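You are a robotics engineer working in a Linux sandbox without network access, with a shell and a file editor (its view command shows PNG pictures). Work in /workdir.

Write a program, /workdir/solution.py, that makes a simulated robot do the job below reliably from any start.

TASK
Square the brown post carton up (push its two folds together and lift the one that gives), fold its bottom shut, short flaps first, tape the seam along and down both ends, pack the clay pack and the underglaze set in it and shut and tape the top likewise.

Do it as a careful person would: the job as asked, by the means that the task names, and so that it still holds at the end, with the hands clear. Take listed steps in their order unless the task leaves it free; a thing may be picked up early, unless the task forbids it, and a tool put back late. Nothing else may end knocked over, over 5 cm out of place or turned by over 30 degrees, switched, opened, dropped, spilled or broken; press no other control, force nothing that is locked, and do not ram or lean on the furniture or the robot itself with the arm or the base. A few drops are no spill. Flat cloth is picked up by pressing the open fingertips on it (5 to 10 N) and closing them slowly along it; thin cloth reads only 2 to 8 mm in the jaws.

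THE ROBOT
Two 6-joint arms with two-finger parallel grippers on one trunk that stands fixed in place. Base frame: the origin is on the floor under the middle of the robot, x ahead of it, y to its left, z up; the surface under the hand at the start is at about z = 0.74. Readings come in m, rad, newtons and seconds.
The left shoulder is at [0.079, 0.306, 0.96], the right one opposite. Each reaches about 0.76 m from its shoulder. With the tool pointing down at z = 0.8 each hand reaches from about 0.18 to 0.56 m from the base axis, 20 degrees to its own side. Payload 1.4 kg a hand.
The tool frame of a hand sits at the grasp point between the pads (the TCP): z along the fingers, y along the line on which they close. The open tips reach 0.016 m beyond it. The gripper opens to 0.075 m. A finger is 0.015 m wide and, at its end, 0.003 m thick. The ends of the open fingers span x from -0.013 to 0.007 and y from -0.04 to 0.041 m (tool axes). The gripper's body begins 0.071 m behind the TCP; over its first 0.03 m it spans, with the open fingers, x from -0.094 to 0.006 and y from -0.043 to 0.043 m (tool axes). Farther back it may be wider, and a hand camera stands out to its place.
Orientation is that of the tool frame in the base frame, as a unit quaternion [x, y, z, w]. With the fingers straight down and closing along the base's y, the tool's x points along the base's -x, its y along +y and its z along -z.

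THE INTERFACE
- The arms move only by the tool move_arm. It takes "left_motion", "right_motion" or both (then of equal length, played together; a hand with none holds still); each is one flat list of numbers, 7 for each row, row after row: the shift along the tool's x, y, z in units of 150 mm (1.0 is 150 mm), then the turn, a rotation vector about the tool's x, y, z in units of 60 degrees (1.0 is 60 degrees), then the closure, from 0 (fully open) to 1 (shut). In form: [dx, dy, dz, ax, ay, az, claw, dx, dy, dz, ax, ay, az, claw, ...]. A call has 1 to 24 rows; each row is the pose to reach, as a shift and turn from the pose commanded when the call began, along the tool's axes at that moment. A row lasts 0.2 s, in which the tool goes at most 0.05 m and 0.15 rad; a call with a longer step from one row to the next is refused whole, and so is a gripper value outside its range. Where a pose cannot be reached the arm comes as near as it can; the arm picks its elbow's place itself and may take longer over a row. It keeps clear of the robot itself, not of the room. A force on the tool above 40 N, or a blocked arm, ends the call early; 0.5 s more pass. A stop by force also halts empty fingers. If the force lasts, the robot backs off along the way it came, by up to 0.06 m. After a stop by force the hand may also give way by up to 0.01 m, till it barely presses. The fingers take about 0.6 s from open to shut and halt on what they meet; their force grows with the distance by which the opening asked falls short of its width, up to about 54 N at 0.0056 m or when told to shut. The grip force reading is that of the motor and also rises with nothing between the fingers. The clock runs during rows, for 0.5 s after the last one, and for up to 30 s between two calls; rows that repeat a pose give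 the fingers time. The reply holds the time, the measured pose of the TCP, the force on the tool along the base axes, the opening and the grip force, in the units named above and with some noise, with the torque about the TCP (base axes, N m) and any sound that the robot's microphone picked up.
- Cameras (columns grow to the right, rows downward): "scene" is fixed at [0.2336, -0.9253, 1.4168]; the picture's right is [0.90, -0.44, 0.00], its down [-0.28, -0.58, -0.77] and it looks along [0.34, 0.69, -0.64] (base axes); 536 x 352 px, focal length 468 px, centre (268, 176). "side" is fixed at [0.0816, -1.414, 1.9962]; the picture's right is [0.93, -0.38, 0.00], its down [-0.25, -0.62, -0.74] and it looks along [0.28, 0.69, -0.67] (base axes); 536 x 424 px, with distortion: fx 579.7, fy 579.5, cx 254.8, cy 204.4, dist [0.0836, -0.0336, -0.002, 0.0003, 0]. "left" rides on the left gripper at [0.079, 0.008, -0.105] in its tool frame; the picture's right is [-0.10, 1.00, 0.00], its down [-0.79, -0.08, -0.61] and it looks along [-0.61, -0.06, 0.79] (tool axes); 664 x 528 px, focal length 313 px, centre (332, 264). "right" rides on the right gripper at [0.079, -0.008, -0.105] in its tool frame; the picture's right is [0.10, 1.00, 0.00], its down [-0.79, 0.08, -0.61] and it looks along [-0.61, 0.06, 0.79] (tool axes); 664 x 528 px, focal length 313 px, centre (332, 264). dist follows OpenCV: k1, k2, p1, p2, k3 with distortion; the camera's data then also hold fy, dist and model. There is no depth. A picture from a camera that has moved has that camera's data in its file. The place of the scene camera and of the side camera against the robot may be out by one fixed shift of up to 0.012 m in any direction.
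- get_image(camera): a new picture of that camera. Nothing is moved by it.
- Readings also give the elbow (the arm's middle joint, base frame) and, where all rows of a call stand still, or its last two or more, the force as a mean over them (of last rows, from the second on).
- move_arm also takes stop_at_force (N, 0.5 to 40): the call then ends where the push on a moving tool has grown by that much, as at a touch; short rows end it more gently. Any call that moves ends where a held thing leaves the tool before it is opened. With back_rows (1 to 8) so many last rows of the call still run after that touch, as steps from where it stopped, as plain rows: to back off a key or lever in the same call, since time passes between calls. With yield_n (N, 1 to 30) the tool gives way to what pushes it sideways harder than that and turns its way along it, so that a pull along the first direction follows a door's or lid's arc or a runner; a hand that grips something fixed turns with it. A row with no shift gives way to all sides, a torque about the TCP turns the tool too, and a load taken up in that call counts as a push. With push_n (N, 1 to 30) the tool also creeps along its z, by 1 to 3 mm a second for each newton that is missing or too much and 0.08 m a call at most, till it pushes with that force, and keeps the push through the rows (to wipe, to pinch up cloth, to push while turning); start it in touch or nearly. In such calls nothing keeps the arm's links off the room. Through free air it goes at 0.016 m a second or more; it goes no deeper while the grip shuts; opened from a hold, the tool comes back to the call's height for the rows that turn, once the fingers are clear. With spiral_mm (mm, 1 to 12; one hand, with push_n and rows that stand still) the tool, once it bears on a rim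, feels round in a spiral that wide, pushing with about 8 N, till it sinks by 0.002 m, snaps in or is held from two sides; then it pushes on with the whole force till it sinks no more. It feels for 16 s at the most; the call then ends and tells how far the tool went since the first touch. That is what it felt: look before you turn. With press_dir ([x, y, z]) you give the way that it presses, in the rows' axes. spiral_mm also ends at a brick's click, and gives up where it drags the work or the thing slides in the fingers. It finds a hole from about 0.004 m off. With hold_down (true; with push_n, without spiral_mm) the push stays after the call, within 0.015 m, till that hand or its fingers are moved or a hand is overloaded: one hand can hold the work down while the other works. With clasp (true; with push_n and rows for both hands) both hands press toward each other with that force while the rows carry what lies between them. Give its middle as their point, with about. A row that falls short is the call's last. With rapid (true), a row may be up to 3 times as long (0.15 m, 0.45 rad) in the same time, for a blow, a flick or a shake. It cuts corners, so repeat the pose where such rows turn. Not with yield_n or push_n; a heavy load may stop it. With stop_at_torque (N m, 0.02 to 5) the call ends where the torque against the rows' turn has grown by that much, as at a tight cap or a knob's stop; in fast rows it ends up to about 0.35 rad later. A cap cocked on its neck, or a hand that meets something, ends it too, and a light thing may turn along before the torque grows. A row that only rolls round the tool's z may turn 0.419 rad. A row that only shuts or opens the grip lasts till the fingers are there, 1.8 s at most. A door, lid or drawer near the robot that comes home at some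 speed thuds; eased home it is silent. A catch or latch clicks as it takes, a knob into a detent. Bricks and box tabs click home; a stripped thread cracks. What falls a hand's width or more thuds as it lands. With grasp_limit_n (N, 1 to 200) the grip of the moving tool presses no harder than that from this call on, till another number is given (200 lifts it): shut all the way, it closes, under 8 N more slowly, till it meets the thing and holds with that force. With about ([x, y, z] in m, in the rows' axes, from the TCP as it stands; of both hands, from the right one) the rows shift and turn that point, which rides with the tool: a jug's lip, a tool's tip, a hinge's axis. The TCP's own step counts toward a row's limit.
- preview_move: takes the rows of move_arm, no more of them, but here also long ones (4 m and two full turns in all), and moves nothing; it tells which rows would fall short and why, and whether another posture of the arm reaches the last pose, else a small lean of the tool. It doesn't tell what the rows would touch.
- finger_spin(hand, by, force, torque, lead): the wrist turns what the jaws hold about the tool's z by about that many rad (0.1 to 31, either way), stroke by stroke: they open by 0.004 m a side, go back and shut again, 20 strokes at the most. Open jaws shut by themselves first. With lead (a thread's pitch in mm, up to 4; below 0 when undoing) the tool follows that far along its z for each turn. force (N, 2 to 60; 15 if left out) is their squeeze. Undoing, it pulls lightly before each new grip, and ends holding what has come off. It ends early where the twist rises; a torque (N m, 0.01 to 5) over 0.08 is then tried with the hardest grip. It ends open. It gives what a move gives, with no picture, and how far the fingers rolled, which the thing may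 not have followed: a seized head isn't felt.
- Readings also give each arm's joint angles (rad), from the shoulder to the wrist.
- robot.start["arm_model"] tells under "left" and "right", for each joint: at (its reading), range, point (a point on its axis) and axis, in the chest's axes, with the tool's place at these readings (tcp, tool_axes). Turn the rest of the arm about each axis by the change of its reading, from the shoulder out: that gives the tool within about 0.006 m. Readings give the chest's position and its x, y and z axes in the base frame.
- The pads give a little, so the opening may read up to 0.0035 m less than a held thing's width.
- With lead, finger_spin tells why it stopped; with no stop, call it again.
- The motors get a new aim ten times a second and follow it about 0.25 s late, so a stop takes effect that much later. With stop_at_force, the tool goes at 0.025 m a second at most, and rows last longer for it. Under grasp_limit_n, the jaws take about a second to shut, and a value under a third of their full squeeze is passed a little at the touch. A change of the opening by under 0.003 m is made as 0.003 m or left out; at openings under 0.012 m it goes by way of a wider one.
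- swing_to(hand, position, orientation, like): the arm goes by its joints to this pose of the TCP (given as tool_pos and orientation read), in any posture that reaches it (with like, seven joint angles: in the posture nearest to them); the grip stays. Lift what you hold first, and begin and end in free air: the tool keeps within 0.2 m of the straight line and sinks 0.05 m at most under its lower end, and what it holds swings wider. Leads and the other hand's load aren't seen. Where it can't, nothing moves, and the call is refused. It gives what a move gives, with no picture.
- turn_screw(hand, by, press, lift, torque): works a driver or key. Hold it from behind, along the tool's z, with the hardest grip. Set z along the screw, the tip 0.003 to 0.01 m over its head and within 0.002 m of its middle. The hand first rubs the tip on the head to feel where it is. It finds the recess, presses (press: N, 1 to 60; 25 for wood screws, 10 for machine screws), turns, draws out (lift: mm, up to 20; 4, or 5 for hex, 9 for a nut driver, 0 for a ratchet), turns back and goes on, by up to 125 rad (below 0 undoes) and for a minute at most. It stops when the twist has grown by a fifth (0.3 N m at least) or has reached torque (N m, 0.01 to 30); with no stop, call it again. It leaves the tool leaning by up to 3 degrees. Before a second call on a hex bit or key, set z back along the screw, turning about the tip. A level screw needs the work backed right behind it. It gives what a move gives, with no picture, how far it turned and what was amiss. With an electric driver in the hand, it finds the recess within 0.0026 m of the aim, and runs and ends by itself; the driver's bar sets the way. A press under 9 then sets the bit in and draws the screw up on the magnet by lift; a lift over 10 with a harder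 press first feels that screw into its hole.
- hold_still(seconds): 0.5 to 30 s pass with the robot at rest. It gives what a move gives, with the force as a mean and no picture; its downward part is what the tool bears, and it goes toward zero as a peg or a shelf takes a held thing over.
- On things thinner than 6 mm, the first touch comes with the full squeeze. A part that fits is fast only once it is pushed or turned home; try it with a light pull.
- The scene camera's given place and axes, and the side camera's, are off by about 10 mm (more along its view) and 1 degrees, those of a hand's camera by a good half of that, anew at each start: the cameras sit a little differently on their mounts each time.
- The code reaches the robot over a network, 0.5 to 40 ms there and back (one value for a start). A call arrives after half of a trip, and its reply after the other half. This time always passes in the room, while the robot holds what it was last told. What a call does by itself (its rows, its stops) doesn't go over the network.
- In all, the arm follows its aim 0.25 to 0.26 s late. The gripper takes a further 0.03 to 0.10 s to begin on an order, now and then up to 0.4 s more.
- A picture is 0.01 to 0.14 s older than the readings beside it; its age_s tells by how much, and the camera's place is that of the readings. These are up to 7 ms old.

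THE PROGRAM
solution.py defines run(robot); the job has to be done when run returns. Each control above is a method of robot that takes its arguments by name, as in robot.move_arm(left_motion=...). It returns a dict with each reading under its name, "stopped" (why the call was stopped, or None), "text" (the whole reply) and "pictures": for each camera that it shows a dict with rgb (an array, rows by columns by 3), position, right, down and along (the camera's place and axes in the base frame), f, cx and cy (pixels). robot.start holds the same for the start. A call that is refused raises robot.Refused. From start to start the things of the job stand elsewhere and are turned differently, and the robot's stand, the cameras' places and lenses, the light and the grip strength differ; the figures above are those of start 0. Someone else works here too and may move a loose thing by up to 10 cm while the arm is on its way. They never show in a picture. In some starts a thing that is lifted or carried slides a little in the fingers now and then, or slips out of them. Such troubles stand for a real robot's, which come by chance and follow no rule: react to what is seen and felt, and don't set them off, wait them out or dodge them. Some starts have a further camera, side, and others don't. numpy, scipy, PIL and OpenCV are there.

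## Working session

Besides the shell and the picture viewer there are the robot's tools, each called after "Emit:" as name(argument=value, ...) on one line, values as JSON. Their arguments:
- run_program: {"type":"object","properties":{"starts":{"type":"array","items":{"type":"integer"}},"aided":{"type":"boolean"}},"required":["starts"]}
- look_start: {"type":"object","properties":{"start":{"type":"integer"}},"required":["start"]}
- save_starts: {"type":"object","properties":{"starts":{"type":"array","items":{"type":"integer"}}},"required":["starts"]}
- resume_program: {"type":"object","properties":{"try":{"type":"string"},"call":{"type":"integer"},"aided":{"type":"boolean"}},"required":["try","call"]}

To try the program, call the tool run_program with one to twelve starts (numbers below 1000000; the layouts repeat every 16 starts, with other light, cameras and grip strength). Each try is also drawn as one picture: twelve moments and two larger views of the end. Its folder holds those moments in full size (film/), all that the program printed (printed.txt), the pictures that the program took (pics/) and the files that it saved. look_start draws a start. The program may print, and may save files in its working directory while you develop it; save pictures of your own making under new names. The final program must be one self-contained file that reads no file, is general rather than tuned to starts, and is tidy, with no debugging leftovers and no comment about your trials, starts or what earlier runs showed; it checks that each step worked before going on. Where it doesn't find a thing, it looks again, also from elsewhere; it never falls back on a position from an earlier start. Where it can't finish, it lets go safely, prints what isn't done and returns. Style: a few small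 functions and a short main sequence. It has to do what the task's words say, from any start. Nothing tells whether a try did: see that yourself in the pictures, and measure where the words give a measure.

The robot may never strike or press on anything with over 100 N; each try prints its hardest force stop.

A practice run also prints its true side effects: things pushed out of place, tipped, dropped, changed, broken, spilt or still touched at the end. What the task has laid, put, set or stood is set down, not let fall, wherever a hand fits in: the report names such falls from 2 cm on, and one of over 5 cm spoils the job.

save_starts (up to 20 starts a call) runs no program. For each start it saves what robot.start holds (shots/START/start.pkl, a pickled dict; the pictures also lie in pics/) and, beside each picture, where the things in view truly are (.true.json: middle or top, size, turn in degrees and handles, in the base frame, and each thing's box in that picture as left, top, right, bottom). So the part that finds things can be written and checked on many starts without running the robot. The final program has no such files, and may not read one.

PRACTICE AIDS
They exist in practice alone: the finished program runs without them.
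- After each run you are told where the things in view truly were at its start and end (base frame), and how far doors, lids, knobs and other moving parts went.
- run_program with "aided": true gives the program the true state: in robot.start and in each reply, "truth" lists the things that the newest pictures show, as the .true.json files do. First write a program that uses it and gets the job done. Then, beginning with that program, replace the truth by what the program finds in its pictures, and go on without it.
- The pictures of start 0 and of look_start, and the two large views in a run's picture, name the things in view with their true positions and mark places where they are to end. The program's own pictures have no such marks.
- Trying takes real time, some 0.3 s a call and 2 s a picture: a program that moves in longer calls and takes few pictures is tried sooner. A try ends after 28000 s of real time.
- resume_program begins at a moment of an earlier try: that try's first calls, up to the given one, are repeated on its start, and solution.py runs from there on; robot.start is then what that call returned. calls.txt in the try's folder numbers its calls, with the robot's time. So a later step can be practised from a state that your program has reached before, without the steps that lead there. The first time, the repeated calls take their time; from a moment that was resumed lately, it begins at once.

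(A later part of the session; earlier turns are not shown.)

```bash
cd /workdir/src; cat p5_hands.py p6_square.py p7_fold.py p9_pack.py
```

```text
# ---------------------------------------------------------------- handling

def poke(arm, p, pitch=rad(58)):
    """The tool pose with the fingertips at p, pointing down and away from the shoulder."""
    out = unit((p - arm.base[:3, 3]) * [1, 1, 0])
    return tip(p, np.cos(pitch) * out - np.sin(pitch) * Z, -Z)


def raised(T, height):
    return moved(T, max(height - put(T, TIPS)[2], 0) * Z)


def travel(bot, goals, height):
    """Take the hands up to a height, across, and down to their poses."""
    bot.move({arm: [raised(arm.T, height)] for arm in goals})
    bot.swing({arm: arm.reach(raised(T, height)) for arm, T in goals.items()})
    bot.move({arm: [T] for arm, T in goals.items()})


def lift_off(bot, arms, height=0.12):
    bot.move({arm: [moved(arm.T, height * Z)] for arm in arms})


def touch_down(bot, goals):
    """Lower the fingertips till they rest on what lies at their poses; give the poses where they do."""
    bot.settle({arm: moved(T, 0.008 * Z) for arm, T in goals.items()}, step=0.02)
    bot.move({arm: [moved(T, -0.007 * Z)] for arm, T in goals.items()}, step=0.005)
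    return {arm: moved(T, (put(arm.T, TIPS) - put(T, TIPS)) * Z) for arm, T in goals.items()}


def steer(bot, start, end, points, press):
    """Press fingertips on points of a thing and slide it over the table from one frame to another."""
    def poses(part):
        return {arm: poke(arm, put(blend(start, end, part), np.array(p))) for arm, p in points.items()}

    for arm in points:
        arm.claw = 1.0
    travel(bot, {arm: moved(T, 0.03 * Z) for arm, T in poses(0).items()}, max(p[2] for p in points.values()) + 0.1)
    touch_down(bot, poses(0))
    bot.move({arm: [T] for arm, T in poses(0).items()}, {arm: -press * Z for arm in points})
    for part in np.linspace(0.25, 1, 4):
        ways = {arm: [poses(part - 0.125)[arm], T] for arm, T in poses(part).items()}
        pulls = {arm: press * (0.4 * unit(put(b, TIPS) - put(a, TIPS)) - Z) for arm, (a, b) in ways.items()}
        bot.move(ways, pulls, step=0.012)
    lift_off(bot, points)


def clearance(T, other):
    """How far the open fingers stay from another pack."""
    fingers = np.array([[x, y, 0] for x in (-0.015, 0.007) for y in (-0.043, 0.043)])
    return (abs(put(inv(other.T) @ T, fingers)) - other.size / 2)[:, :2].max(1).min()


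def best_grasp(arm, pack, grasps):
    """The grasp that is in reach, upright and clear of the other pack."""
    other = next(p for p in arm.bot.packs if p is not pack)
    return max(grasps, key=lambda G: min(arm.margin(pack.T @ G), 0.05) * 4 - 0.3 * (1 + G[2, 2])
               - abs(put(G, TIPS)[0]) + 15 * min(clearance(pack.T @ G, other), 0.008))


def pick(arm, thing, grasp):
    """Take a thing off the table."""
    bot, arm.claw, before = arm.bot, 0.0, thing.T
    travel(bot, {arm: moved(thing.T @ grasp, 0.1 * Z)}, 0.24)
    thing.sure = False
    if not thing.fit([View(arm)], [0.02, 0.02, 0.006, 0, 0, 0.3]) or not near(before, thing.T, 0.025, rad(15)):
        raise Trouble(f"the {thing.name} is no longer where it was")
    thing.T = thing.rested(thing.T)
    T = thing.T @ grasp
    bot.settle({arm: moved(T, 0.045 * Z)})
    bot.settle({arm: T}, step=0.015)
    if arm.short_of(T) > 0.008:
        raise Trouble(f"the fingers did not get round the {thing.name}")
    arm.grip(1.0, thing.squeeze)
    thing.width = arm.width
    if abs(thing.width - abs(grasp[:3, 1]) @ thing.size) > 0.007:
        arm.grip(0.0)
        raise Trouble(f"the {thing.name} is not in the fingers")
    arm.holds, thing.hand = thing, grasp @ screw(between(T, arm.T) * [1, 0, 1, 0, 1, 0])
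    arm.load = thing.weight, inv(thing.hand)[:3, 3]
    arm.move(moved(arm.T, 0.05 * Z), step=0.02)


def set_down(arm, place, claw=0.0):
    """Lower the held thing to a pose and let go of it."""
    bot, thing = arm.bot, arm.holds
    T = place @ thing.hand
    bot.settle({arm: moved(T, 0.02 * Z)}, step=0.02)
    if arm.short_of(moved(T, 0.02 * Z)) > 0.012:
        raise Trouble(f"something is in the way of the {thing.name}")
    arm.load = 0.0, TIPS
    arm.move(moved(T, -0.004 * Z), step=0.006)
    arm.move(arm.T)
    arm.grip(claw)
    arm.holds, thing.T, thing.sure = None, place, True
    arm.move(moved(arm.T, -0.08 * place[:3, :3] @ unit(thing.hand[:3, 2] * [0, 1, 1])), step=0.015)


def carry(arm, place, height, claw=0.0):
    """Take the held thing to a place on the table."""
    travel(arm.bot, {arm: moved(place @ arm.holds.hand, 0.05 * Z)}, height)
    set_down(arm, place, claw)
    lift_off(arm.bot, [arm])


def withdraw(bot):
    """Get both hands up and free, whatever they were doing; what they hold goes back to its place."""
    for arm in bot.arms[::-1]:
        with suppress(Trouble):
            if arm.holds:
                arm.grip(1.0, arm.holds.squeeze)
            if arm.holds and arm.width > arm.holds.width - 0.006:
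                arm.move(raised(moved(arm.T, 0.15 * Z), 0.27), step=0.025)
                carry(arm, arm.holds.T, 0.24)
        arm.holds, arm.load = None, (0.0, TIPS)
        with suppress(Trouble):
            arm.grip(min(arm.claw, 0.7))
            back = arm.T @ pose(-0.04 * Z)
            arm.move(raised(back, 0.1), raised(back, 0.29), step=0.025)


def until(bot, done, act, check, what, tries=4):
    """Act and check till it is done."""
    for _ in range(tries):
        if done():
            return
        try:
            act()
        except Trouble as trouble:
            print(f"{what}: {trouble}")
            withdraw(bot)
        check()
    if not done():
        raise Trouble(f"{what} did not work")


# ---------------------------------------------------------------- making room and squaring up

def flat_spot(bot):
    return level([max(0.47, bot.front + 0.15), max(bot.gun.T[1, 3] + 0.44, -0.025), 0], -np.pi / 2)


def berths(bot):
    """The two places at the table's left end where the packs wait."""
    x, y = max(bot.front + 0.07, 0.37), min(bot.left_edge - 0.05, 0.38)
    return np.array([[x, y, 0], [x + 0.135, y, 0]])


def parked(bot, pack):
    return norm((berths(bot) - pack.T[:3, 3])[:, :2], axis=1).min() < 0.03


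def park(bot, pack):
    """Move a pack to the table's left end; from out of reach, first draw it nearer."""
    arm, other = bot.left, next(p for p in bot.packs if p is not pack)
    grasp = best_grasp(arm, pack, pack.grasps(15, 25, 35, 45))
    if arm.margin(pack.T @ grasp) < -0.1:
        nearer = 0.11 * unit((arm.base[:3, 3] - pack.T[:3, 3]) * [1, 1, 0])
        return steer(bot, pack.T, moved(pack.T, nearer), {arm: pack.size * Z / 2}, 4.5)
    berth = max(berths(bot), key=lambda p: norm(p - other.T[:3, 3])) + pack.size * Z / 2
    place = max((level(berth, yaw) for yaw in (0, np.pi)), key=lambda P: arm.margin(P @ grasp))
    pick(arm, pack, grasp)
    carry(arm, place, 0.07)


def make_room(bot):
    """Put the packs aside and slide the flat carton to where both hands reach it."""
    carton, spot = bot.carton, flat_spot(bot)
    for pack in sorted(bot.packs, key=lambda p: -p.T[1, 3]):
        until(bot, lambda: parked(bot, pack), lambda: park(bot, pack), lambda: look(bot, pack),
              f"moving the {pack.name} aside", 5)
    look(bot, carton)
    points = {bot.left: [-0.06, -0.02, 0.007], bot.right: [0.2, -0.02, 0.011]}
    until(bot, lambda: near(carton.frame, spot, 0.025, rad(7)), lambda: steer(bot, carton.frame, spot, points, 5),
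          lambda: look(bot, carton), "sliding the carton into reach")


def lift_fold(bot, furthest, seconds):
    """Hold the left fold's layer down by its flap, lift the right fold and push it toward the left one."""
    left, right, F = bot.left, bot.right, bot.carton.frame

    def holder(v, z):
        return F @ tip([0.02, v, z], [0.1, 0.66, -0.75], -X)

    def lifter(u, z):
        return F @ tip([u, -0.025, z], [-0.55, 0.3, -0.75], -Y)

    def arc(angle):
        return lifter(0.11 + 0.13 * np.cos(angle) + 0.005 * np.sin(angle), 0.003 + 0.125 * np.sin(angle) - 0.01 * np.cos(angle))

    left.claw = right.claw = 1.0
    travel(bot, {left: holder(-0.14, 0.03), right: lifter(0.278, 0.03)}, 0.22)
    rest = touch_down(bot, {left: holder(-0.14, 0), right: lifter(0.278, 0)})
    zl, zr = (put(rest[arm], TIPS)[2] for arm in bot.arms)
    for v in np.linspace(-0.138, -0.118, 5):
        bot.settle({left: holder(v, zl + 0.0045)})
    left.move(holder(-0.118, zl + 0.0015), force=-9 * Z)
    bot.settle({right: lifter(0.275, zr + 0.001)})
    right.move(lifter(0.245, zr + 0.001), step=0.005)
    way = [arc(angle) for angle in np.linspace(rad(10), furthest, 14)]
    right.move(*way, step=0.01)
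    see(bot, 'over')
    bot.wait(seconds)
    right.move(*way[:4:-1], lifter(0.28, 0.12), step=0.02)
    left.move(holder(-0.125, 0.015), holder(-0.18, 0.06), step=0.015)
    bot.move({arm: [raised(arm.T, 0.24)] for arm in bot.arms})


def square_up(bot):
    """Open the carton into a tube. Folded card springs back, so it is bent well past square."""
    carton, furthest = bot.carton, rad(138)

    def bend():
        nonlocal furthest
        if carton.joints[carton.WALL] > rad(60):
            furthest = min(furthest + rad(89) - carton.joints[carton.WALL], rad(155))
        lift_fold(bot, furthest, 20)
        carton.joints[carton.WALL] = rad(85)

    until(bot, lambda: carton.joints[carton.WALL] > rad(86), bend, lambda: look(bot, carton, [0.6]), "squaring the carton up", 6)


# ---------------------------------------------------------------- turning over and folding

def work_spot(bot, y):
    return level([max(0.45, bot.front + 0.1), y, 0], -np.pi / 2)


def tilt(angle):
    """The turn about u that tips a thing away from the robot."""
    return pose(0 * Z, rot(-angle * X))


def lying(carton):
    return abs(carton.T[2, 2]) > 0.5


def pinch(arm, grasp):
    """Take a flap between the fingers."""
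    arm.claw = 0.0
    travel(arm.bot, {arm: grasp @ pose(-0.06 * Z)}, 0.3)
    arm.bot.settle({arm: grasp}, step=0.015)
    arm.grip(1.0)
    see(arm.bot, f'pinch {arm.width}')
    if not 0.0005 < arm.width < 0.007:
        arm.grip(0.0)
        raise Trouble("the flap is not in the fingers")


def lift_by_flap(bot, spot):
    """Pinch a long flap and take the carton to a spot, where it stands with that flap up."""
    arm, carton = bot.right, bot.carton
    upright = inv(carton.frame) @ carton.T
    first, last, rest = rad(18), rad(77), np.pi / 2
    if not lying(carton):
        upright, first = tilt(-rest) @ upright, last
    upright[:3, 3] = 0

    def place(frame, angle):
        return carton.rested(frame @ tilt(angle) @ upright)

    def hand(T, bend=0):
        return T @ inv(upright) @ pose([0.01, -0.1, 0.0765]) @ tilt(bend) @ tip(0 * Z, [-0.57, 0.82, 0], X)

    landed = place(spot, rest)
    pinch(arm, hand(carton.T, first - rest * (first == last)))
    way = [moved(hand(place(blend(carton.frame, spot, part), first + part * (last - first))), 0.01 * Z)
           for part in np.linspace(0, 1, 9)]
    carton.T = landed
    arm.move(*way, step=0.012)
    see(bot, 'hung')
    bot.settle({arm: hand(landed, last - rest)}, step=0.006)
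    see(bot, 'down')
    arm.grip(0.5)
    arm.move(arm.T @ pose(-0.06 * Z), step=0.015)


def stand_up(bot, spot):
    carton, before = bot.carton, bot.carton.T
    until(bot, lambda: not lying(carton) and near(carton.frame, spot, 0.03, rad(8)), lambda: lift_by_flap(bot, spot),
          lambda: look(bot, carton, [0.05], [carton.T, before]), "standing the carton up")


def clasp_over(bot, splay=rad(17)):
    """Clasp the standing carton by its end walls and lay it down with its shut end away from the robot."""
    carton, spot = bot.carton, work_spot(bot, 0)
    upright = pose(0 * Z, (inv(carton.frame) @ carton.T)[:3, :3])
    grip = inv(upright) @ pose(-0.028 * Y) @ tilt(rad(15))
    way = [carton.rested(blend(carton.frame, spot, min(1, 2 * part)) @ tilt(part * np.pi / 2) @ upright)
           for part in np.linspace(0, 1, 10)]

    def hand(arm, T, gap=0.113):
        return T @ grip @ tip(arm.side * gap * X, [-arm.side * np.cos(splay), np.sin(splay), 0], -Y)

    squeeze = {arm: -8 * arm.side * spot[:3, 0] for arm in bot.arms}
    bot.left.claw = bot.right.claw = 0.3
    travel(bot, {arm: hand(arm, way[0], 0.16) for arm in bot.arms}, 0.26)
    bot.settle({arm: hand(arm, way[0], 0.122) for arm in bot.arms}, step=0.015)
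    bot.move({arm: [hand(arm, way[0])] for arm in bot.arms}, squeeze, step=0.005)
    see(bot, 'clasp')
    carton.T = way[-1]
    bot.move({arm: [hand(arm, moved(T, 0.012 * Z)) for T in way] for arm in bot.arms}, squeeze, step=0.012)
    see(bot, 'turned')
    bot.move({arm: [hand(arm, carton.T)] for arm in bot.arms}, squeeze, step=0.004)
    bot.move({arm: [hand(arm, carton.T, 0.12)] for arm in bot.arms}, step=0.004)
    bot.move({arm: [hand(arm, moved(carton.T, up * Z), 0.17) for up in (0, 0.15)] for arm in bot.arms}, step=0.02)


def lay_down(bot):
    carton, before = bot.carton, bot.carton.T
    until(bot, lambda: lying(carton), lambda: clasp_over(bot), lambda: look(bot, carton, (), [carton.T, before]),
          "laying the carton down")


def fold_short(bot):
    """Fold both short flaps in, and press them far into the carton so that they stay."""
    F = bot.carton.lid

    def hands(*points):
        return {arm: [F @ tip([arm.side * (0.11 - inward), 0, up], [-arm.side * np.cos(pitch), 0, -np.sin(pitch)], -Z)
                      for inward, up, pitch in points] for arm in bot.arms}

    arc = [(0.06 * np.sin(a) - 0.008 * np.cos(a), 0.003 + 0.06 * np.cos(a) + 0.008 * np.sin(a), rad(38) + 0.2 * a)
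           for a in rad(np.arange(-30, 91, 15))]
    plunge = (0.04, -0.045, rad(68)), (0.035, -0.068, rad(68))
    bot.left.claw = bot.right.claw = 0.2
    travel(bot, {arm: T for arm, (T,) in hands((-0.06, 0.06, rad(35))).items()}, F[2, 3] + 0.12)
    bot.move(hands(*arc), step=0.012)
    see(bot, 'short 90')
    bot.move(hands(*plunge), step=0.012)
    see(bot, 'short in')
    bot.wait(20)
    bot.move(hands(plunge[0], (0.04, 0.04, rad(68)), (-0.03, 0.13, rad(50))), step=0.02)
    bot.carton.joints[bot.carton.upper[1::2]] = rad(88)


def fold_long(bot):
    """Bend the far long flap in by a pinch; while that hand holds the carton, push the near one in."""
    left, right, carton = bot.left, bot.right, bot.carton
    F, push, brace = moved(work_spot(bot, -0.02), carton.lid[2, 3] * Z), 3 * X, -8 * Z
    start = carton.joints[carton.long_flaps[1]]

    def holder(part):
        hinge = blend(carton.lid, F, min(1, 2 * part)) @ pose([0, 0.0755, 0.002]) @ tilt(-start - part * (rad(78) - start))
        return hinge @ tip([0.082, 0, 0.04], [-0.9, 0, -0.42], Z)

    def pusher(angle, gap=0):
        out = 0.078 - 0.057 * np.sin(angle) + (0.005 + gap) * np.cos(angle)
        return F @ tip([0, -out, 0.007 + 0.057 * np.cos(angle) + gap * np.sin(angle)], [0.7, 0.38, -0.75], -Z)

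    pinch(right, holder(0))
    right.move(holder(0.25), holder(0.5), force=-2 * Z, step=0.01)
    right.move(holder(0.75), holder(1), force=brace, step=0.01)
    see(bot, 'far')
    left.claw = 1.0
    travel(bot, {left: pusher(0, 0.025)}, F[2, 3] + 0.13)
    for angle in rad(np.minimum(np.arange(0, 111, 10), 94)):
        bot.move({left: [pusher(angle)], right: [holder(1)]}, {left: push, right: brace - push * [1, 1, 0]}, step=0.012)
        push, brace = push + 0.7 * left.spring(pusher(angle)), brace + 0.3 * right.spring(holder(1)) * [1, 1, 0]
        push *= min(1, 13 / norm(push))
    see(bot, f'near {push.round()} {brace.round()}')
    bot.wait(15)
    left.move(pusher(rad(60)), pusher(rad(30), 0.01), moved(pusher(rad(30), 0.02), 0.08 * Z), step=0.012)
    right.move(holder(0.6), step=0.01)
    right.grip(0.6)
    right.move(right.T @ pose(-0.06 * Z), step=0.015)
    lift_off(bot, [right])
    carton.T = F @ inv(carton.lid) @ carton.T
    carton.joints[carton.long_flaps] = rad(46)


def bends(flaps):
    """How unsure the carton's joints are when these flaps have been moved."""
    spread = np.r_[0.05, np.zeros(8)]
    spread[flaps] = 0.4
    return spread


def shut_flaps(bot):
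    carton = bot.carton
    short, long = carton.upper[1::2], carton.long_flaps
    until(bot, lambda: carton.joints[short].min() > rad(70), lambda: fold_short(bot),
          lambda: look(bot, carton, bends(short)), "folding the short flaps")
    ck(bot, 'short')
    until(bot, lambda: carton.joints[long].min() > rad(36), lambda: fold_long(bot),
          lambda: look(bot, carton, bends(long)), "folding the long flaps")


# ---------------------------------------------------------------- packing

def stow(bot, pack, v):
    """Lower a pack into the carton along a long wall. The hand only fits in with its camera to the left."""
    arm, F = bot.left, bot.carton.frame
    if not parked(bot, pack):
        return park(bot, pack)
    pick(arm, pack, best_grasp(arm, pack, [G for G in pack.grasps(8) if abs(put(G, TIPS)[0]) < 0.001]))
    hand = level(0 * Z, np.pi * (pack.hand[0, 0] > 0))
    place = F @ pose([0.014, v, 0.007 + pack.size[2] / 2]) @ tilt(-2.5 * v) @ hand
    travel(bot, {arm: moved(place @ pack.hand, 0.2 * Z)}, 0.22)
    bot.settle({arm: moved(place @ pack.hand, 0.18 * Z)})
    see(bot, 'above')
    set_down(arm, place, 1 - (pack.width + 0.012) / 0.075)
    see(bot, 'in')
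    arm.move(moved(arm.T, 0.17 * Z), step=0.02)


def inside(bot, pack):
    """Look down into the carton and tell whether the pack is there."""
    arm, F = bot.left, bot.carton.frame
    arm.claw = 0.0
    bot.swing({arm: arm.reach(F @ tip([0, 0, 0.23], -Z, -X))})
    view = View(arm)
    view.keep = 1
    floor = put(F, np.stack(np.meshgrid(np.arange(-0.1, 0.1, 0.005), np.arange(-0.065, 0.065, 0.005), [0.04]), -1)[:, :, 0])
    print('inside', share([view], [pack.mask(view)], floor).mean())
    return share([view], [pack.mask(view)], floor).mean() > 0.06


def pack_in(bot, pack, v):
    def check():
        look(bot, bot.carton)
        pack.packed = inside(bot, pack)
        if not pack.packed:
            look(bot, pack)

    pack.packed = False
    look(bot, pack)
    until(bot, lambda: pack.packed, lambda: stow(bot, pack, v), check, f"packing the {pack.name}", 5)


def fill(bot):
    for pack, v in zip(bot.packs, (-0.03, 0.032)):
        pack_in(bot, pack, v)


def bottom_up(bot):
    stand_up(bot, work_spot(bot, -0.03))


def turn_over(bot):
    lay_down(bot)
    stand_up(bot, work_spot(bot, 0.02))


STEPS = [("finding the things", get_bearings), ("making room", make_room), ("squaring the carton up", square_up),
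         ("standing it bottom up", bottom_up), ("folding its bottom shut", shut_flaps), ("taping its bottom", tape_seam),
         ("turning it over", turn_over), ("packing it", fill), ("folding its top shut", shut_flaps),
         ("taping its top", tape_seam), ("putting the tape gun back", tidy_gun)]


def run(robot):
    bot = Bot(robot)
    for k, (_, step) in enumerate(STEPS):
        try:
            step(bot)
        except Trouble as trouble:
            print(f"Stopped: {trouble}. Not done: {', '.join(what for what, _ in STEPS[k:])}.")
            withdraw(bot)
            return
    with suppress(Trouble):
        bot.swing({arm: HOME for arm in bot.arms})
    print("The carton is packed, shut and taped.")
```

```bash
cd /workdir/src; cat p4_find.py; sed -n 1,400p p3_vision.py
```

```text
def find_table(bot, views):
    """Learn the table's grey in each camera, and where its edges are."""
    for arm in bot.arms:
        spots = [(view, view.project(GRID[60:110:2, 60:280:2])) for view in views if view.arm is arm]
        colours = np.vstack([sample(view.rgb, at)[sample(view.free, at) > 0] for view, at in spots])
        arm.grey = np.median(colours[colours[:, 2] > 0.85 * colours[:, 0]], 0)
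    top = (share(views, [view.mask(GREY) for view in views], GRID) > 0.6).astype(np.uint8)
    _, parts, sizes, _ = cv2.connectedComponentsWithStats(cv2.morphologyEx(top, cv2.MORPH_OPEN, np.ones((3, 3))))
    top = parts == 1 + sizes[1:, -1].argmax()
    bot.front = GRID[top.sum(1) > 50, 0, 0].min()
    near = GRID[..., 0] < bot.front + 0.4
    ys = GRID[0, (top & near).sum(0) > 40, 1]
    bot.left_edge = ys.max()
    bot.table = near & (GRID[..., 0] > bot.front) & (GRID[..., 1] > ys.min() - 0.15) & (GRID[..., 1] < ys.max())


def find(bot, thing, views, guesses, spread=(0.04, 0.04, 0, 0, 0, 0.6)):
    """Search the whole table for a thing that lies like one of the guesses."""
    found, before = [], (thing.T, thing.joints)
    for thing.T in guesses:
        thing.seek(views, bot.table)
        if thing.fit(views, spread):
            found.append((thing.filled + thing.sharp, thing.T, thing.joints))
        thing.T, thing.joints = before
    if not found:
        raise Trouble(f"the {thing.name} was not found")
    thing.adopt(*max(found, key=lambda fit: fit[0])[1:])


def tie_arms(bot, views, calibration):
    """Bring both arms to agree on where the things lie: first on the carton, which each finds for itself."""
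    marks = []
    for arm in bot.arms:
        carton, own = Carton(), [view for view in views if view.arm is arm]
        find(bot, carton, own, [carton.T], [0.03, 0.03, 0.02, 0.03, 0.03, 0.8])
        marks.append(Marks(bot.carton, own, carton.T, carton.joints, 3))
    bot.carton.T = level([*carton.T[:2, 3], bot.carton.T[2, 3]], heading(carton.T))
    for widths in [100, 30], [10, 3, 1]:
        calibration.refine([bot.carton], marks, widths)
    for thing in bot.things[1:]:
        find(bot, thing, views, [level(thing.T[:3, 3], yaw) for yaw in rad([0, 30, 120, 240])])
    for reach in 5, 3:
        marks = [Marks(thing, views, thing.T, thing.joints, reach) for thing in bot.things]
        calibration.refine(bot.things, marks, [reach / 4] * 4)


def get_bearings(bot):
    bot.carton, bot.gun = Carton(), Gun()
    bot.packs = [Pack("clay pack", [0.1, 0.052, 0.034], GREEN, 3), Pack("underglaze set", [0.12, 0.045, 0.036], PURPLE, 1.5)]
    bot.things = [bot.carton, bot.gun, *bot.packs]
    views = survey(bot)
    calibration = Calibration(bot, views)
    find_table(bot, views)
    tie_arms(bot, views, calibration)
    find_table(bot, views)
    bot.gun.home = bot.gun.T


EYES = (0.28, 0.25, 0.31), (0.42, 0.3, 0.33), (0.24, 0.15, 0.36)


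def gaze(arm, target, eye):
    """The joint angles from which the hand's camera sees the target, from high up on its own side."""
    eye = np.array([eye[0], -arm.side * np.clip(eye[1] - arm.side * target[1], 0.15, 0.5), eye[2]])
    way = unit(target - eye)
    return arm.reach(tip(eye, way + 0.2 * unit(np.cross(way, np.cross(way, Z))), -Z))


def look(bot, thing, bends=(), guesses=()):
    """Find a thing anew, first where it should be, then on the whole table; bends tell how unsure its joints are."""
    thing.views, guesses, middle = [], guesses or [thing.T], thing.middle
    arms = [arm for arm in bot.arms if -arm.side * middle[1] > -0.1 - 2 * thing.radius]

    def glance(arms, target, eye):
        for arm in arms:
            arm.claw = 0.0
        bot.swing({arm: gaze(arm, target, eye) for arm in arms})
        thing.views += [View(arm) for arm in arms]

    def search():
        find(bot, thing, thing.views, thing.rests() or guesses, [0.04, 0.04, 0, 0, 0, 0.6, *bends])

    for eye in EYES:
        glance(arms, middle, eye)
        for thing.T in guesses:
            if thing.sure and thing.fit(thing.views, [0.02, 0.02, 0, 0, 0, 0.3, *bends]):
                return
    with suppress(Trouble):
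        return search()
    for y, eye in zip((0.25, 0, -0.25), EYES):
        glance(bot.arms, np.array([bot.front + 0.2, y, 0]), eye)
    search()


# ---------------------------------------------------------------- fitting shapes to pictures

GRID = np.stack(np.meshgrid(np.arange(0.15, 0.85, 0.004), np.arange(-0.9, 0.6, 0.004), [0], indexing="ij"), -1)[:, :, 0]


def sample(image, at, mode=cv2.INTER_LINEAR):
    return cv2.remap(image, at.astype(np.float32), None, mode)


def share(views, masks, points):
    """For each point, the share of the pictures that have it in their mask."""
    hits = seen = 0.0
    for view, mask in zip(views, masks):
        at = view.project(points)
        hits, seen = hits + sample(mask & view.free, at, cv2.INTER_NEAREST), seen + sample(view.free, at, cv2.INTER_NEAREST)
    return hits / np.maximum(seen, min(len(views), 2))


def block(low, high):
    """The six faces of a box."""
    corners = np.array([[(low, high)[i >> k & 1][k] for k in range(3)] for i in range(8)], float)
    return corners[[[0, 2, 3, 1], [4, 5, 7, 6], [0, 1, 5, 4], [2, 6, 7, 3], [0, 4, 6, 2], [1, 3, 7, 5]]]


def sides(faces):
    return np.stack([faces, np.roll(faces, -1, 1)], 2).reshape(-1, 2, 3)


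def hidden(points, faces, eye):
    """Which points lie behind one of the faces."""
    a, b = faces[:, 1] - faces[:, 0], faces[:, 3] - faces[:, 0]
    M = inv(np.stack([a, b, np.cross(a, b)], 2))
    start, way = np.einsum("fij,fj->fi", M, eye - faces[:, 0]), np.einsum("fij,pj->pfi", M, points - eye)
    t = -start[:, 2] / (way[..., 2] + 1e-12)
    inside = (abs(start[:, :2] + t[..., None] * way[..., :2] - 0.5) < 0.5).all(2)
    return (inside & (t > 0) & (t < 1 - 0.002 / norm(points - eye, axis=1)[:, None])).any(1)


def nearest_edges(view, points, along, reach):
    """Where the picture has an edge across from each point, its normal, its weight, and whether it is in view."""
    at = view.project(points)
    way = unit(view.project(points + 0.01 * along) - at + 1e-9)
    normal, s = way[:, ::-1] * [1, -1], np.arange(-reach - 1.5, reach + 2)
    line = at[:, None] + s[:, None] * normal[:, None]
    step = norm(np.diff(sum(sample(view.tone, line + k * way[:, None]) for k in (-2, 0, 2)) / 3, axis=1), axis=2)
    a, b, c, s = step[:, :-2], step[:, 1:-1], step[:, 2:], s[2:-1] - 0.5
    peak = (b >= a) & (b >= c)
    best = np.arange(len(at)), (peak * np.minimum(b, 0.12) * np.exp(-(s / reach)**2)).argmax(1)
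    shift = (s + np.clip(0.5 * (a - c) / np.minimum(a - 2 * b + c, -1e-6), -0.5, 0.5))[best]
    in_view = sample(view.free, line, cv2.INTER_NEAREST).min(1)
    return at + shift[:, None] * normal, normal, in_view * (peak * np.clip(b / 0.04 - 0.25, 0, 1))[best], in_view


class Marks:
    """Points on a thing's edges, each paired with the nearest edge in the pictures."""

    def __init__(self, thing, views, T, joints, reach):
        ends, faces = put(T, thing.edges(joints)), put(T, thing.faces(joints))
        counts = np.maximum(norm(ends[:, 1] - ends[:, 0], axis=1) / 0.006, 1).astype(int)
        self.thing, self.views, self.edge = thing, views, np.repeat(np.arange(len(counts)), counts)
        self.part = np.concatenate([(np.arange(n) + 0.5) / n for n in counts])[:, None]
        points, along = self.points(T, joints), (ends[:, 1] - ends[:, 0])[self.edge]
        self.shown = [~hidden(points, faces, view.C[:3, 3]) for view in views]
        self.at, self.normals, self.weights, self.in_view = map(np.concatenate, zip(*(
            nearest_edges(view, points[k], along[k], reach) for view, k in zip(views, self.shown))))

    def points(self, T, joints):
        a, b = put(T, self.thing.edges(joints))[self.edge].swapaxes(0, 1)
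        return a + self.part * (b - a)

    def misses(self, T, joints):
        points = self.points(T, joints)
        at = np.vstack([view.project(points[k]) for view, k in zip(self.views, self.shown)])
        return ((at - self.at) * self.normals).sum(1)


class Thing:
    """A thing with a pose T, the angles of its joints, and a body of four-sided faces."""
    joints, least_fill, least_sharp, sure = np.zeros(0), 0.4, 0.35, True

    @property
    def middle(self):
        return put(self.T, self.painted(self.joints)).mean((0, 1))

    def painted(self, joints):
        """The faces that have the thing's colour."""
        return self.faces(joints)

    def rests(self):
        """The ways in which the thing may lie after a fall."""
        return []

    def adopt(self, T, joints):
        self.T, self.joints, self.sure = T, joints, True

    def rested(self, T):
        """The pose let down onto the table."""
        return moved(T, -put(T, self.faces(self.joints))[..., 2].min() * Z)

    def edges(self, joints):
        return sides(self.faces(joints))

    def changed(self, x):
        """The pose and the joints after a shift, a turn about the middle and a change of the joints."""
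        return pose(self.T[:3, 3] + x[:3], rot(x[3:6]) @ self.T[:3, :3]), self.joints + x[6:]

    def mask(self, view):
        return cv2.morphologyEx(view.mask(self.colour), cv2.MORPH_CLOSE, np.ones((9, 9)))

    def cover(self, x, views, masks):
        """How many pixels of the silhouettes have the thing's colour, and how many there are."""
        T, joints = self.changed(x)
        faces, hits, area = put(T, self.painted(joints)), 0, 1
        for view, (mask, free) in zip(views, masks):
            inside = np.zeros_like(mask)
            for face in ((view.project(faces) - 1) / 3 * 16).astype(np.int32):
                cv2.fillConvexPoly(inside, face, 1, shift=4)
            hits, area = hits + cv2.countNonZero(inside & mask), area + cv2.countNonZero(inside & free)
        return hits, area

    def overlap(self, views, masks, spread):
        """The change that lays the silhouettes best on the thing's colour."""
        def score(x):
            hits, area = self.cover(x, views, masks)
            return hits - 0.6 * self.least_fill * area - 3 * norm(x / (spread + 1e-9))**2

        rng, x = np.random.default_rng(0), 0 * spread
        best = score(x)
        for size in np.geomspace(1, 0.02, 200 * np.count_nonzero(spread)):
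            trial = x + size * spread * rng.normal(size=len(x)) * (rng.random(len(x)) < 0.5)
            if (better := score(trial)) > best:
                x, best = trial, better
        return x

    def snap(self, views, start, spread):
        """The change that lays the edges best on those of the pictures, and the share that then fit."""
        def misses(x):
            return marks.misses(*self.changed(start + x * spread))

        x = 0 * start
        for reach in (8, 5, 3, 2):
            marks = Marks(self, views, *self.changed(start + x * spread), reach)
            x = solve(misses, x, 0.1 * marks.weights, [reach / 4] * 4)
        return start + x * spread, marks.weights @ (abs(misses(x)) < 1.5) / (marks.in_view.sum() + 20)

    def fit(self, views, spread=(0.02, 0.02, 0, 0, 0, 0.3)):
        """Fit the thing to the pictures near where it is thought to be; tell whether it is there."""
        spread = np.pad(spread, (0, 6 + len(self.joints) - len(spread)))
        few, fits = views[::len(views) // 12 | 1], []
        masks = [((self.mask(view) & view.free)[1::3, 1::3], view.free[1::3, 1::3]) for view in few]
        for start in 0 * spread, self.overlap(few, masks, spread):
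            x, sharp = self.snap(views, start, spread / 3)
            fits.append((np.divide(*self.cover(x, few, masks)), sharp, x))
        self.filled, self.sharp, x = max(fits, key=lambda fit: fit[0] + fit[1])
        if self.filled < self.least_fill or self.sharp < self.least_sharp:
            return False
        self.T, self.joints = self.changed(x)
        return True

    def seek(self, views, table):
        """Put the thing where the pictures show most of its colour on the table."""
        votes = share(views, [self.mask(view) for view in views], GRID + self.middle * Z) * table
        votes = cv2.GaussianBlur(votes, (0, 0), self.radius / 0.004)
        self.T = moved(self.T, GRID.reshape(-1, 3)[votes.argmax()] - self.middle * [1, 1, 0])


class Pack(Thing):
    radius, squeeze = 0.02, 25

    def __init__(self, name, size, colour, weight):
        self.name, self.size, self.colour, self.weight = name, np.array(size), colour, weight
        self.T = pose(size[2] / 2 * Z)

    def adopt(self, T, joints):
        """A pack on its side counts as a narrower and taller one."""
        if T[2, 2] < 0.5:
            self.size = self.size[[0, 2, 1]]
        super().adopt(level(T[:3, 3], heading(T)), joints)

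    def faces(self, joints):
        return block(-self.size / 2, self.size / 2)

    def rests(self):
        return [self.rested(level(0 * Z, yaw) @ pose(0 * Z, rot(roll * X))) for roll in rad([0, 90]) for yaw in rad([0, 60, 120])]

    def mask(self, view):
        mask = cv2.morphologyEx(view.mask(self.colour), cv2.MORPH_OPEN, np.ones((3, 3)))
        label = view.mask(WHITE) & cv2.dilate(mask, np.ones((25, 25)))
        mask = cv2.morphologyEx(mask | label, cv2.MORPH_CLOSE, np.ones((19, 19)))
        for patch in cv2.findContours(mask, cv2.RETR_EXTERNAL, cv2.CHAIN_APPROX_SIMPLE)[0]:
            cv2.fillConvexPoly(mask, cv2.convexHull(patch), 1)
        return mask

    def grasps(self, *tilts):
        """Tool poses across the pack, in its frame, that lean so many degrees toward the camera."""
        return [level(0 * Z, turn) @ tip([shift, 0, self.size[2] / 2 - 0.024], rot(-rad(tilt) * Y) @ -Z, -X)
                for turn in (0, np.pi) for tilt in tilts for shift in (0, -0.015, 0.015)]


def ring(radius, z):
    """Points round the tape gun's axle."""
    return np.array([[0.035, 0.0085, z] + radius * rot(turn * Z) @ X for turn in rad(np.arange(0, 360, 18))])


def disc(points):
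    return points.reshape(4, -1, 3).swapaxes(0, 1)


class Gun(Thing):
    """The tape gun: x runs from the red handle to the roller, z along the axle from the side plate to the red hub."""
    name, colour, radius, weight, squeeze = "tape gun", RED, 0.04, 4.1, 200
    least_fill, least_sharp, size = 0.65, 0.45, np.array([0.123, 0.022, 0.035])
    ROLLER, HANDLE = np.array([0.1415, -0.0505, 0]), block([-0.155, -0.027, -0.016], [-0.032, -0.006, 0.016])
    PLATE = np.array([[[-0.039, 0.02, -0.029], [0.067, 0.021, -0.029], [0.15, -0.058, -0.029], [-0.039, -0.037, -0.029]]])
    HUB, RIMS = ring(0.037, 0.027), np.array([ring(0.0545, 0.025), ring(0.0545, -0.025)])
    BODY = np.vstack([HANDLE, PLATE, *map(disc, RIMS), np.hstack([sides(RIMS[:1]), sides(RIMS[1:])[:, ::-1]])])
    EDGES = np.vstack([sides(faces) for faces in (HANDLE, PLATE, RIMS, HUB[None])])

    def __init__(self):
        self.T = pose(0.029 * Z)

    @property
    def flat(self):
        return self.T[2, 2] > 0.7

    def faces(self, joints):
        return self.BODY

    def edges(self, joints):
        return self.EDGES

    def painted(self, joints):
        return np.vstack([self.HANDLE, disc(self.HUB)]) if self.flat else self.HANDLE

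    def lain(self, roll, slope, yaws):
        """Poses on the table, rolled about the handle and with the roller sloping up."""
        return [self.rested(pose(0 * Z, rot(rad(yaw) * Z) @ rot(-rad(slope) * Y) @ rot(rad(roll) * X))) for yaw in yaws]

    def rests(self):
        return [T for lie in ((0, 0), (180, 0), (90, 7), (-90, 21), (-90, -48)) for T in self.lain(*lie, range(0, 360, 45))]


class Carton(Thing):
    """The carton: x along the seam, y along the tube, z across it.

    Its joints are the angle between two walls, the four bottom flaps (toward -y) and the four top flaps.
    Of each four, the first and third are the long ones.
    """
    name, colour, radius, least_fill, least_sharp = "carton", CARD, 0.08, 0.88, 0.25
    WALL, BOTTOM, TOP = 0, np.arange(1, 5), np.arange(5, 9)

    def __init__(self):
        self.T, self.joints = level(0.078 * Z, -np.pi / 2), np.r_[rad(2), np.zeros(8)]

    @property
    def frame(self):
        """The frame of u, v and up, on the table under the carton."""
        return level(self.T[:3, 3] * [1, 1, 0], wrap(heading(self.T) + np.pi / 2, np.pi) - np.pi / 2)

    @property
    def lid(self):
        """The same axes, in the middle of the standing carton's upper face."""
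        return level(put(self.T, 0.075 * np.cos(self.joints[0]) * X) + 0.0535 * Z, heading(self.frame))

    @property
    def top_up(self):
        return self.T[2, 1] > 0

    @property
    def upper(self):
        """The joints of the flaps that point up."""
        return self.TOP if self.top_up else self.BOTTOM

    @property
    def long_flaps(self):
        """Of these, the near and the far long one."""
        return self.upper[[0, 2] if self.T[0, 2] > 0 else [2, 0]]

    def faces(self, joints):
        slant = np.cos(joints[0]) * X + np.sin(joints[0]) * Z
        ways = np.array([X, slant, -X, -slant])[:, None]
        out = ways[..., ::-1] * [1, 0, -1]
        corners = np.cumsum([[-0.11, 0, -0.075], 0.22 * X, 0.15 * slant, -0.22 * X, -0.15 * slant], 0)
        lines = np.stack([corners[:-1], corners[1:]], 1) + 0.003 * out + 0.0015 * ways * [[-1], [1]]
        half = np.array([0.0505, 0.047, 0.0505, 0.047])[:, None, None] * Y
        faces = [np.hstack([lines - half, (lines + half)[:, ::-1]])]
        for end, angles in ((-1, joints[self.BOTTOM]), (1, joints[self.TOP])):
            cos, sin = np.cos(angles)[:, None, None], np.sin(angles)[:, None, None]
            hinge = lines + end * half + 0.003 * (ways * [[1], [-1]] + (cos - 1) * out + sin * end * Y)
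            faces.append(np.hstack([hinge, (hinge + 0.0762 * (cos * end * Y - sin * out))[:, ::-1]]))
        return np.vstack(faces)
```

```bash
cd /workdir; head -40 runs/066*/log.txt | cut -c1-200; grep -v NOTE runs/065*/log.txt | head -30 | cut -c1-200; cat src/o_t2.py
```

```text
CK short 230 t 0
fit 232 tape g 1 f0.86 s0.61 [ 469 -498   29] y6 err [ 9 -6  0] y 7.0 
fit 236 tape g 1 f0.98 s0.68 [ 471 -498   25] y6 err [11 -6 -4] y 7.0 
fit 257 tape g 1 f0.89 s0.67 [ 467 -484   29] y47 err [ 8 -4  0] y 46.0 
held L [448  63 177] F[ 0 -1 15] R [ 281 -500  309] F[ 1 -1  1]  bb=90 fb=90 lb=90 rb=90 lw=90 | [0.367, -0.018, 0.866] y-90 t90 
fit 271 tape g 1 f0.97 s0.65 [ 465 -484   29] y45 err [ 6 -4  0] y 46.0 
[0 0 0] (0.128, -0.06) roller [129  -5 -67] F [-1. -2. -6.] gun err [ 7. -0. -5.]  bb=90 fb=90 lb=90 rb=90 lw=90 | [0.367, -0.018, 0.866] y-90 t90 
[-5  0  0] (0.124, -0.06) roller [109  -4 -59] F [-1. -6. -3.] gun err [ 7.  3. -4.]  bb=90 fb=90 lb=90 rb=90 lw=90 | [0.367, -0.013, 0.87] y-90 t90 
NOTE 293 heard: rip
[-4.  0.  1.] (0.124, -0.03) roller [106   7 -20] F [-3. -4. -7.] gun err [ 7.  2. -6.]  bb=90 fb=90 lb=90 rb=90 lw=90 | [0.367, -0.011, 0.871] y-90 t90 
[-4.   0.   0.5] (0.124, -0.016) roller [106   6  -8] F [-2. -4. -5.] gun err [ 8.  2. -6.]  bb=90 fb=90 lb=90 rb=90 lw=90 | [0.367, -0.012, 0.871] y-90 t90 
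[-4.   0.   0.1] (0.124, -0.008) roller [106   4  -5] F [-2. -4. -7.] gun err [ 7.  2. -5.]  bb=90 fb=90 lb=90 rb=90 lw=90 | [0.367, -0.012, 0.871] y-90 t90 
[-4.  0. -0.] (0.124, -0.006) roller [106   2  -3] F [ 0. -3. -6.] gun err [ 7.  2. -5.]  bb=90 fb=90 lb=90 rb=90 lw=90 | [0.367, -0.012, 0.871] y-90 t90 
[-1.2  0.  -0.2] (0.12, np.float64(0.006)) roller [100   1   6] F [-2. -3. -8.] gun err [ 7. -0. -5.]  bb=90 fb=90 lb=90 rb=90 lw=90 | [0.367, -0.017, 0.866] y-90 t90 
[-1.2  0.  -0.2] (0.12, np.float64(0.01)) roller [102   1  12] F [-0. -1. -6.] gun err [ 8. -2. -6.]  bb=90 fb=90 lb=90 rb=90 lw=90 | [0.367, -0.017, 0.866] y-90 t90 
[-1.2  0.  -0.2] (0.12, np.float64(0.014)) roller [103   1  16] F [-2. -1. -6.] gun err [ 8. -2. -6.]  bb=90 fb=90 lb=90 rb=90 lw=90 | [0.367, -0.017, 0.866] y-90 t90 
[-1.2  0.  -0.2] (0.12, np.float64(0.018000000000000002)) roller [102   0  18] F [-2. -1. -6.] gun err [ 8. -1. -6.]  bb=90 fb=90 lb=90 rb=90 lw=90 | [0.367, -0.017, 0.866] y-90 t90 
[-1.2  0.  -0.2] (0.12, np.float64(0.022)) roller [103   1  22] F [-2. -1. -7.] gun err [ 8. -0. -6.]  bb=90 fb=90 lb=90 rb=90 lw=90 | [0.367, -0.017, 0.866] y-90 t90 
[-1.2  0.  -0.2] (0.12, np.float64(0.026000000000000002)) roller [103   1  26] F [-2. -1. -6.] gun err [ 8. -2. -6.]  bb=90 fb=90 lb=90 rb=90 lw=90 | [0.367, -0.017, 0.866] y-90 t90 
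[-1.2  0.  -0.2] (0.12, np.float64(0.03)) roller [102   0  29] F [-0. -0. -5.] gun err [ 8. -1. -6.]  bb=90 fb=90 lb=90 rb=90 lw=90 | [0.367, -0.017, 0.866] y-90 t90 
[-1.2  0.  -0.2] (0.12, np.float64(0.034)) roller [101   1  34] F [-2. -1. -6.] gun err [ 8. -2. -6.]  bb=90 fb=90 lb=90 rb=90 lw=90 | [0.367, -0.017, 0.866] y-90 t90 
[-1.2  0.  -0.2] (0.12, np.float64(0.038)) roller [102   2  40] F [-1. -1. -5.] gun err [ 8. -2. -6.]  bb=90 fb=90 lb=90 rb=90 lw=90 | [0.367, -0.017, 0.866] y-90 t90 
taping: the roller did not get over the edge
NOTE 320 heard: snap
fit 341 carton 1 f0.96 s0.66 [449 -24 127] y-90 err [ 6 -6  1] y -90.0 [91 55 90 57 91  0  0  0  0]
    true bb=53 fb=53 lb=88 rb=87 lw=90 | [0.367, -0.017, 0.866] y-90 t90 
CK short_341 341 t 497
fit 343 tape g 1 f0.89 s0.68 [ 461 -485   29] y48 err [ 5 -3  0] y 46.0 
held L [447  66 178] F[ 0  0 15] R [ 279 -501  308] F[-1  1 -1]  bb=90 fb=90 lb=90 rb=90 lw=90 | [0.367, -0.017, 0.866] y-90 t90 
fit 356 tape g 1 f0.98 s0.69 [ 463 -485   24] y46 err [ 7 -3 -5] y 46.0 
[0 0 0] (0.128, -0.06) roller [128  -5 -67] F [-2. -1. -6.] gun err [ 7.  0. -4.]  bb=90 fb=90 lb=90 rb=90 lw=90 | [0.367, -0.017, 0.866] y-90 t90 
[-5  0  0] (0.124, -0.06) roller [110  -5 -62] F [-2. -6. -7.] gun err [ 6.  3. -5.]  bb=90 fb=90 lb=90 rb=90 lw=90 | [0.367, -0.013, 0.869] y-90 t90 
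[-4.  0.  1.] (0.124, -0.03) roller [106   7 -22] F [-2. -4. -6.] gun err [ 7.  3. -5.]  bb=90 fb=90 lb=90 rb=90 lw=90 | [0.367, -0.009, 0.872] y-90 t90 
[-4.   0.   0.6] (0.124, -0.016) roller [106   7  -9] F [-3. -2. -6.] gun err [ 7.  2. -5.]  bb=90 fb=90 lb=90 rb=90 lw=90 | [0.367, -0.009, 0.872] y-90 t90 
[-4.   0.   0.2] (0.124, -0.008) roller [105   5  -4] F [-1. -4. -6.] gun err [ 6.  3. -5.]  bb=90 fb=90 lb=90 rb=90 lw=90 | [0.367, -0.009, 0.872] y-90 t90 
[-4.  0.  0.] (0.124, -0.006) roller [105   2  -2] F [-0. -2. -5.] gun err [ 6.  3. -6.]  bb=90 fb=90 lb=90 rb=90 lw=90 | [0.367, -0.01, 0.872] y-90 t90 
[-1.2  0.  -0.2] (0.12, np.float64(0.006)) roller [102   0   6] F [-1. -1. -6.] gun err [ 7.  0. -5.]  bb=90 fb=90 lb=90 rb=90 lw=90 | [0.367, -0.017, 0.866] y-90 t90 
[-1.2  0.  -0.2] (0.12, np.float64(0.01)) roller [103   1  10] F [-2. -2. -7.] gun err [ 7. -0. -6.]  bb=90 fb=90 lb=90 rb=90 lw=90 | [0.367, -0.017, 0.866] y-90 t90 
[-1.2  0.  -0.2] (0.12, np.float64(0.014)) roller [103   2  14] F [-2. -0. -6.] gun err [ 8. -1. -5.]  bb=90 fb=90 lb=90 rb=90 lw=90 | [0.367, -0.017, 0.866] y-90 t90 
[-1.2  0.  -0.2] (0.12, np.float64(0.018000000000000002)) roller [103   1  17] F [-1. -0. -6.] gun err [ 7. -1. -6.]  bb=90 fb=90 lb=90 rb=90 lw=90 | [0.367, -0.017, 0.866] y-90 t90 
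fit 327 carton 1 f0.97 s0.65 [453 -24 127] y89 err [-3 -1  1] y 89.0 [88 91 90 92 90  0  0  0  0]
    true bb=90 fb=90 lb=90 rb=90 lw=88 | [0.533, -0.024, 0.866] y89 t90  [0.391, -0.402, 0.767] 107.0 176
found 3 tape gun [ 391. -397.   25.] y 105.0 up [ 0.  0. -1.] true [0.391, -0.402, 0.767] 107.0 176
fit 337 tape g 1 f0.81 s0.49 [ 389 -405   20] y107 err [-2 -3 -7] y 107.0 
width 0.0218
gun L [277 231 310] F[1 0 0] R [ 405 -496   59] F[-3  2 -4]  bb=90 fb=90 rb=90 lw=88 | [0.533, -0.024, 0.866] y89 t90  [0.396, -0.406, 0.813] 107.0 178
laying the tape gun in its place: stopped in row 6 (right hand): the held thing left the tool; the commanded pose is now the measured one
found 3 tape gun [ 351. -449.   29.] y -71.0 up [0. 0. 1.] true [0.354, -0.446, 0.769] -73.0 0
fit 366 tape g 1 f0.96 s0.66 [ 353 -451   25] y-72 err [-1 -5 -4] y -73.0 
width 0.0218
gun L [262 256 337] F[ 0 -2 -1] R [ 307 -373   62] F[ 2 -2 -5]  bb=90 fb=90 lb=90 rb=90 lw=88 | [0.533, -0.024, 0.866] y89 t90  [0.351, -0.445, 0.818] -72.0 1
rest L [262 256 337] F[-1 -1  0] R [ 419 -554   12] F[-2  1  0]  bb=90 fb=90 rb=90 | [0.533, -0.024, 0.866] y89 t90  [0.467, -0.483, 0.769] 45.0 0
open L [262 256 337] F[ 0  0 -1] R [ 420 -554   12] F[ 0 -1  0]  bb=90 fb=90 rb=90 | [0.533, -0.024, 0.866] y89 t90  [0.467, -0.483, 0.769] 45.0 0
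away L [262 256 337] F[ 0 -1 -1] R [ 420 -553   89] F[ 0  1 -2]  bb=90 fb=90 rb=90 | [0.533, -0.024, 0.866] y89 t90  [0.467, -0.483, 0.769] 45.0 0
fit 394 tape g 1 f0.87 s0.64 [ 466 -480   29] y47 err [-1  3  0] y 45.0 
CK one 394 t 834
CK short 394 t 834
fit 396 tape g 1 f0.88 s0.65 [ 466 -480   29] y47 err [-1  3  0] y 45.0 
held L [455  65 178] F[ 1  0 15] R [ 279 -500  308] F[-1  1  0]  bb=90 fb=90 lb=90 rb=90 lw=88 | [0.533, -0.024, 0.866] y89 t90  [0.467, -0.483, 0.769] 45.0 0
fit 409 tape g 1 f0.97 s0.69 [ 466 -481   26] y46 err [-1  2 -3] y 45.0 
width 0.0218
wall roller [113  -2 -57] F [-0. -6. -4.] gun err [-7.  5. -4.]  bb=90 fb=90 lb=90 rb=90 lw=88 | [0.534, -0.02, 0.87] y89 t90  [0.456, -0.218, 0.995] 88.0 90
top roller [79  1  6] F [-1. -2. -7.] gun err [-7.  1. -4.]  bb=90 fb=90 lb=90 rb=90 lw=88 | [0.533, -0.023, 0.866] y89 t90  [0.46, -0.111, 1.081] -88.0 90
mid roller [-34  -1   6] F [-2. -4. -3.] gun err [-7.  2. -4.]  bb=90 fb=90 lb=90 rb=90 lw=88 | [0.534, -0.023, 0.866] y89 t90  [0.46, -0.011, 1.079] -91.0 90
torn roller [-16  24 137] F [ 1.  2. -1.] gun err [-5. -2. -3.]  bb=90 fb=90 lb=90 rb=90 lw=88 | [0.533, -0.023, 0.866] y89 t90  [0.465, -0.035, 1.206] -49.0 97
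rest L [452  64 177] F[-1  1 13] R [ 432 -540    8] F[-1  0  0]  bb=90 fb=90 lb=90 rb=90 lw=88 | [0.533, -0.023, 0.866] y89 t90  [0.464, -0.482, 0.769] 47.0 0
open L [452  64 177] F[ 0  0 14] R [ 433 -540    8] F[0 1 0]  bb=90 fb=90 lb=90 rb=90 lw=88 | [0.533, -0.023, 0.866] y89 t90  [0.464, -0.482, 0.769] 47.0 0
away L [452  64 177] F[ 0  0 14] R [ 433 -539   87] F[ 0  0 -2]  bb=90 fb=90 lb=90 rb=90 lw=88 | [0.533, -0.023, 0.866] y89 t90  [0.464, -0.482, 0.769] 47.0 0
fit 457 carton 1 f0.96 s0.71 [452 -21 127] y89 err [-5  1  1] y 89.0 [88 81 90 81 90  0  0  0  0]
    true bb=90 fb=90 lb=90 rb=90 lw=88 | [0.533, -0.023, 0.866] y89 t90  [0.464, -0.482, 0.769] 47.0 0
from off import *
V,F=loadfits(sys.argv[1]); ims=[]
for f in F:
    if f[0]=='carton' and f[1][-1] in map(int,sys.argv[2:]):
        c=make(f[0],f[3]); c.views=[V[n] for n in f[1]]; print(f[1],taped(c,1),taped(c,-1))
        v=c.views[-1]; ims.append(crop(v,c,v.rgb,300))
save(ims,4,1.3)
```

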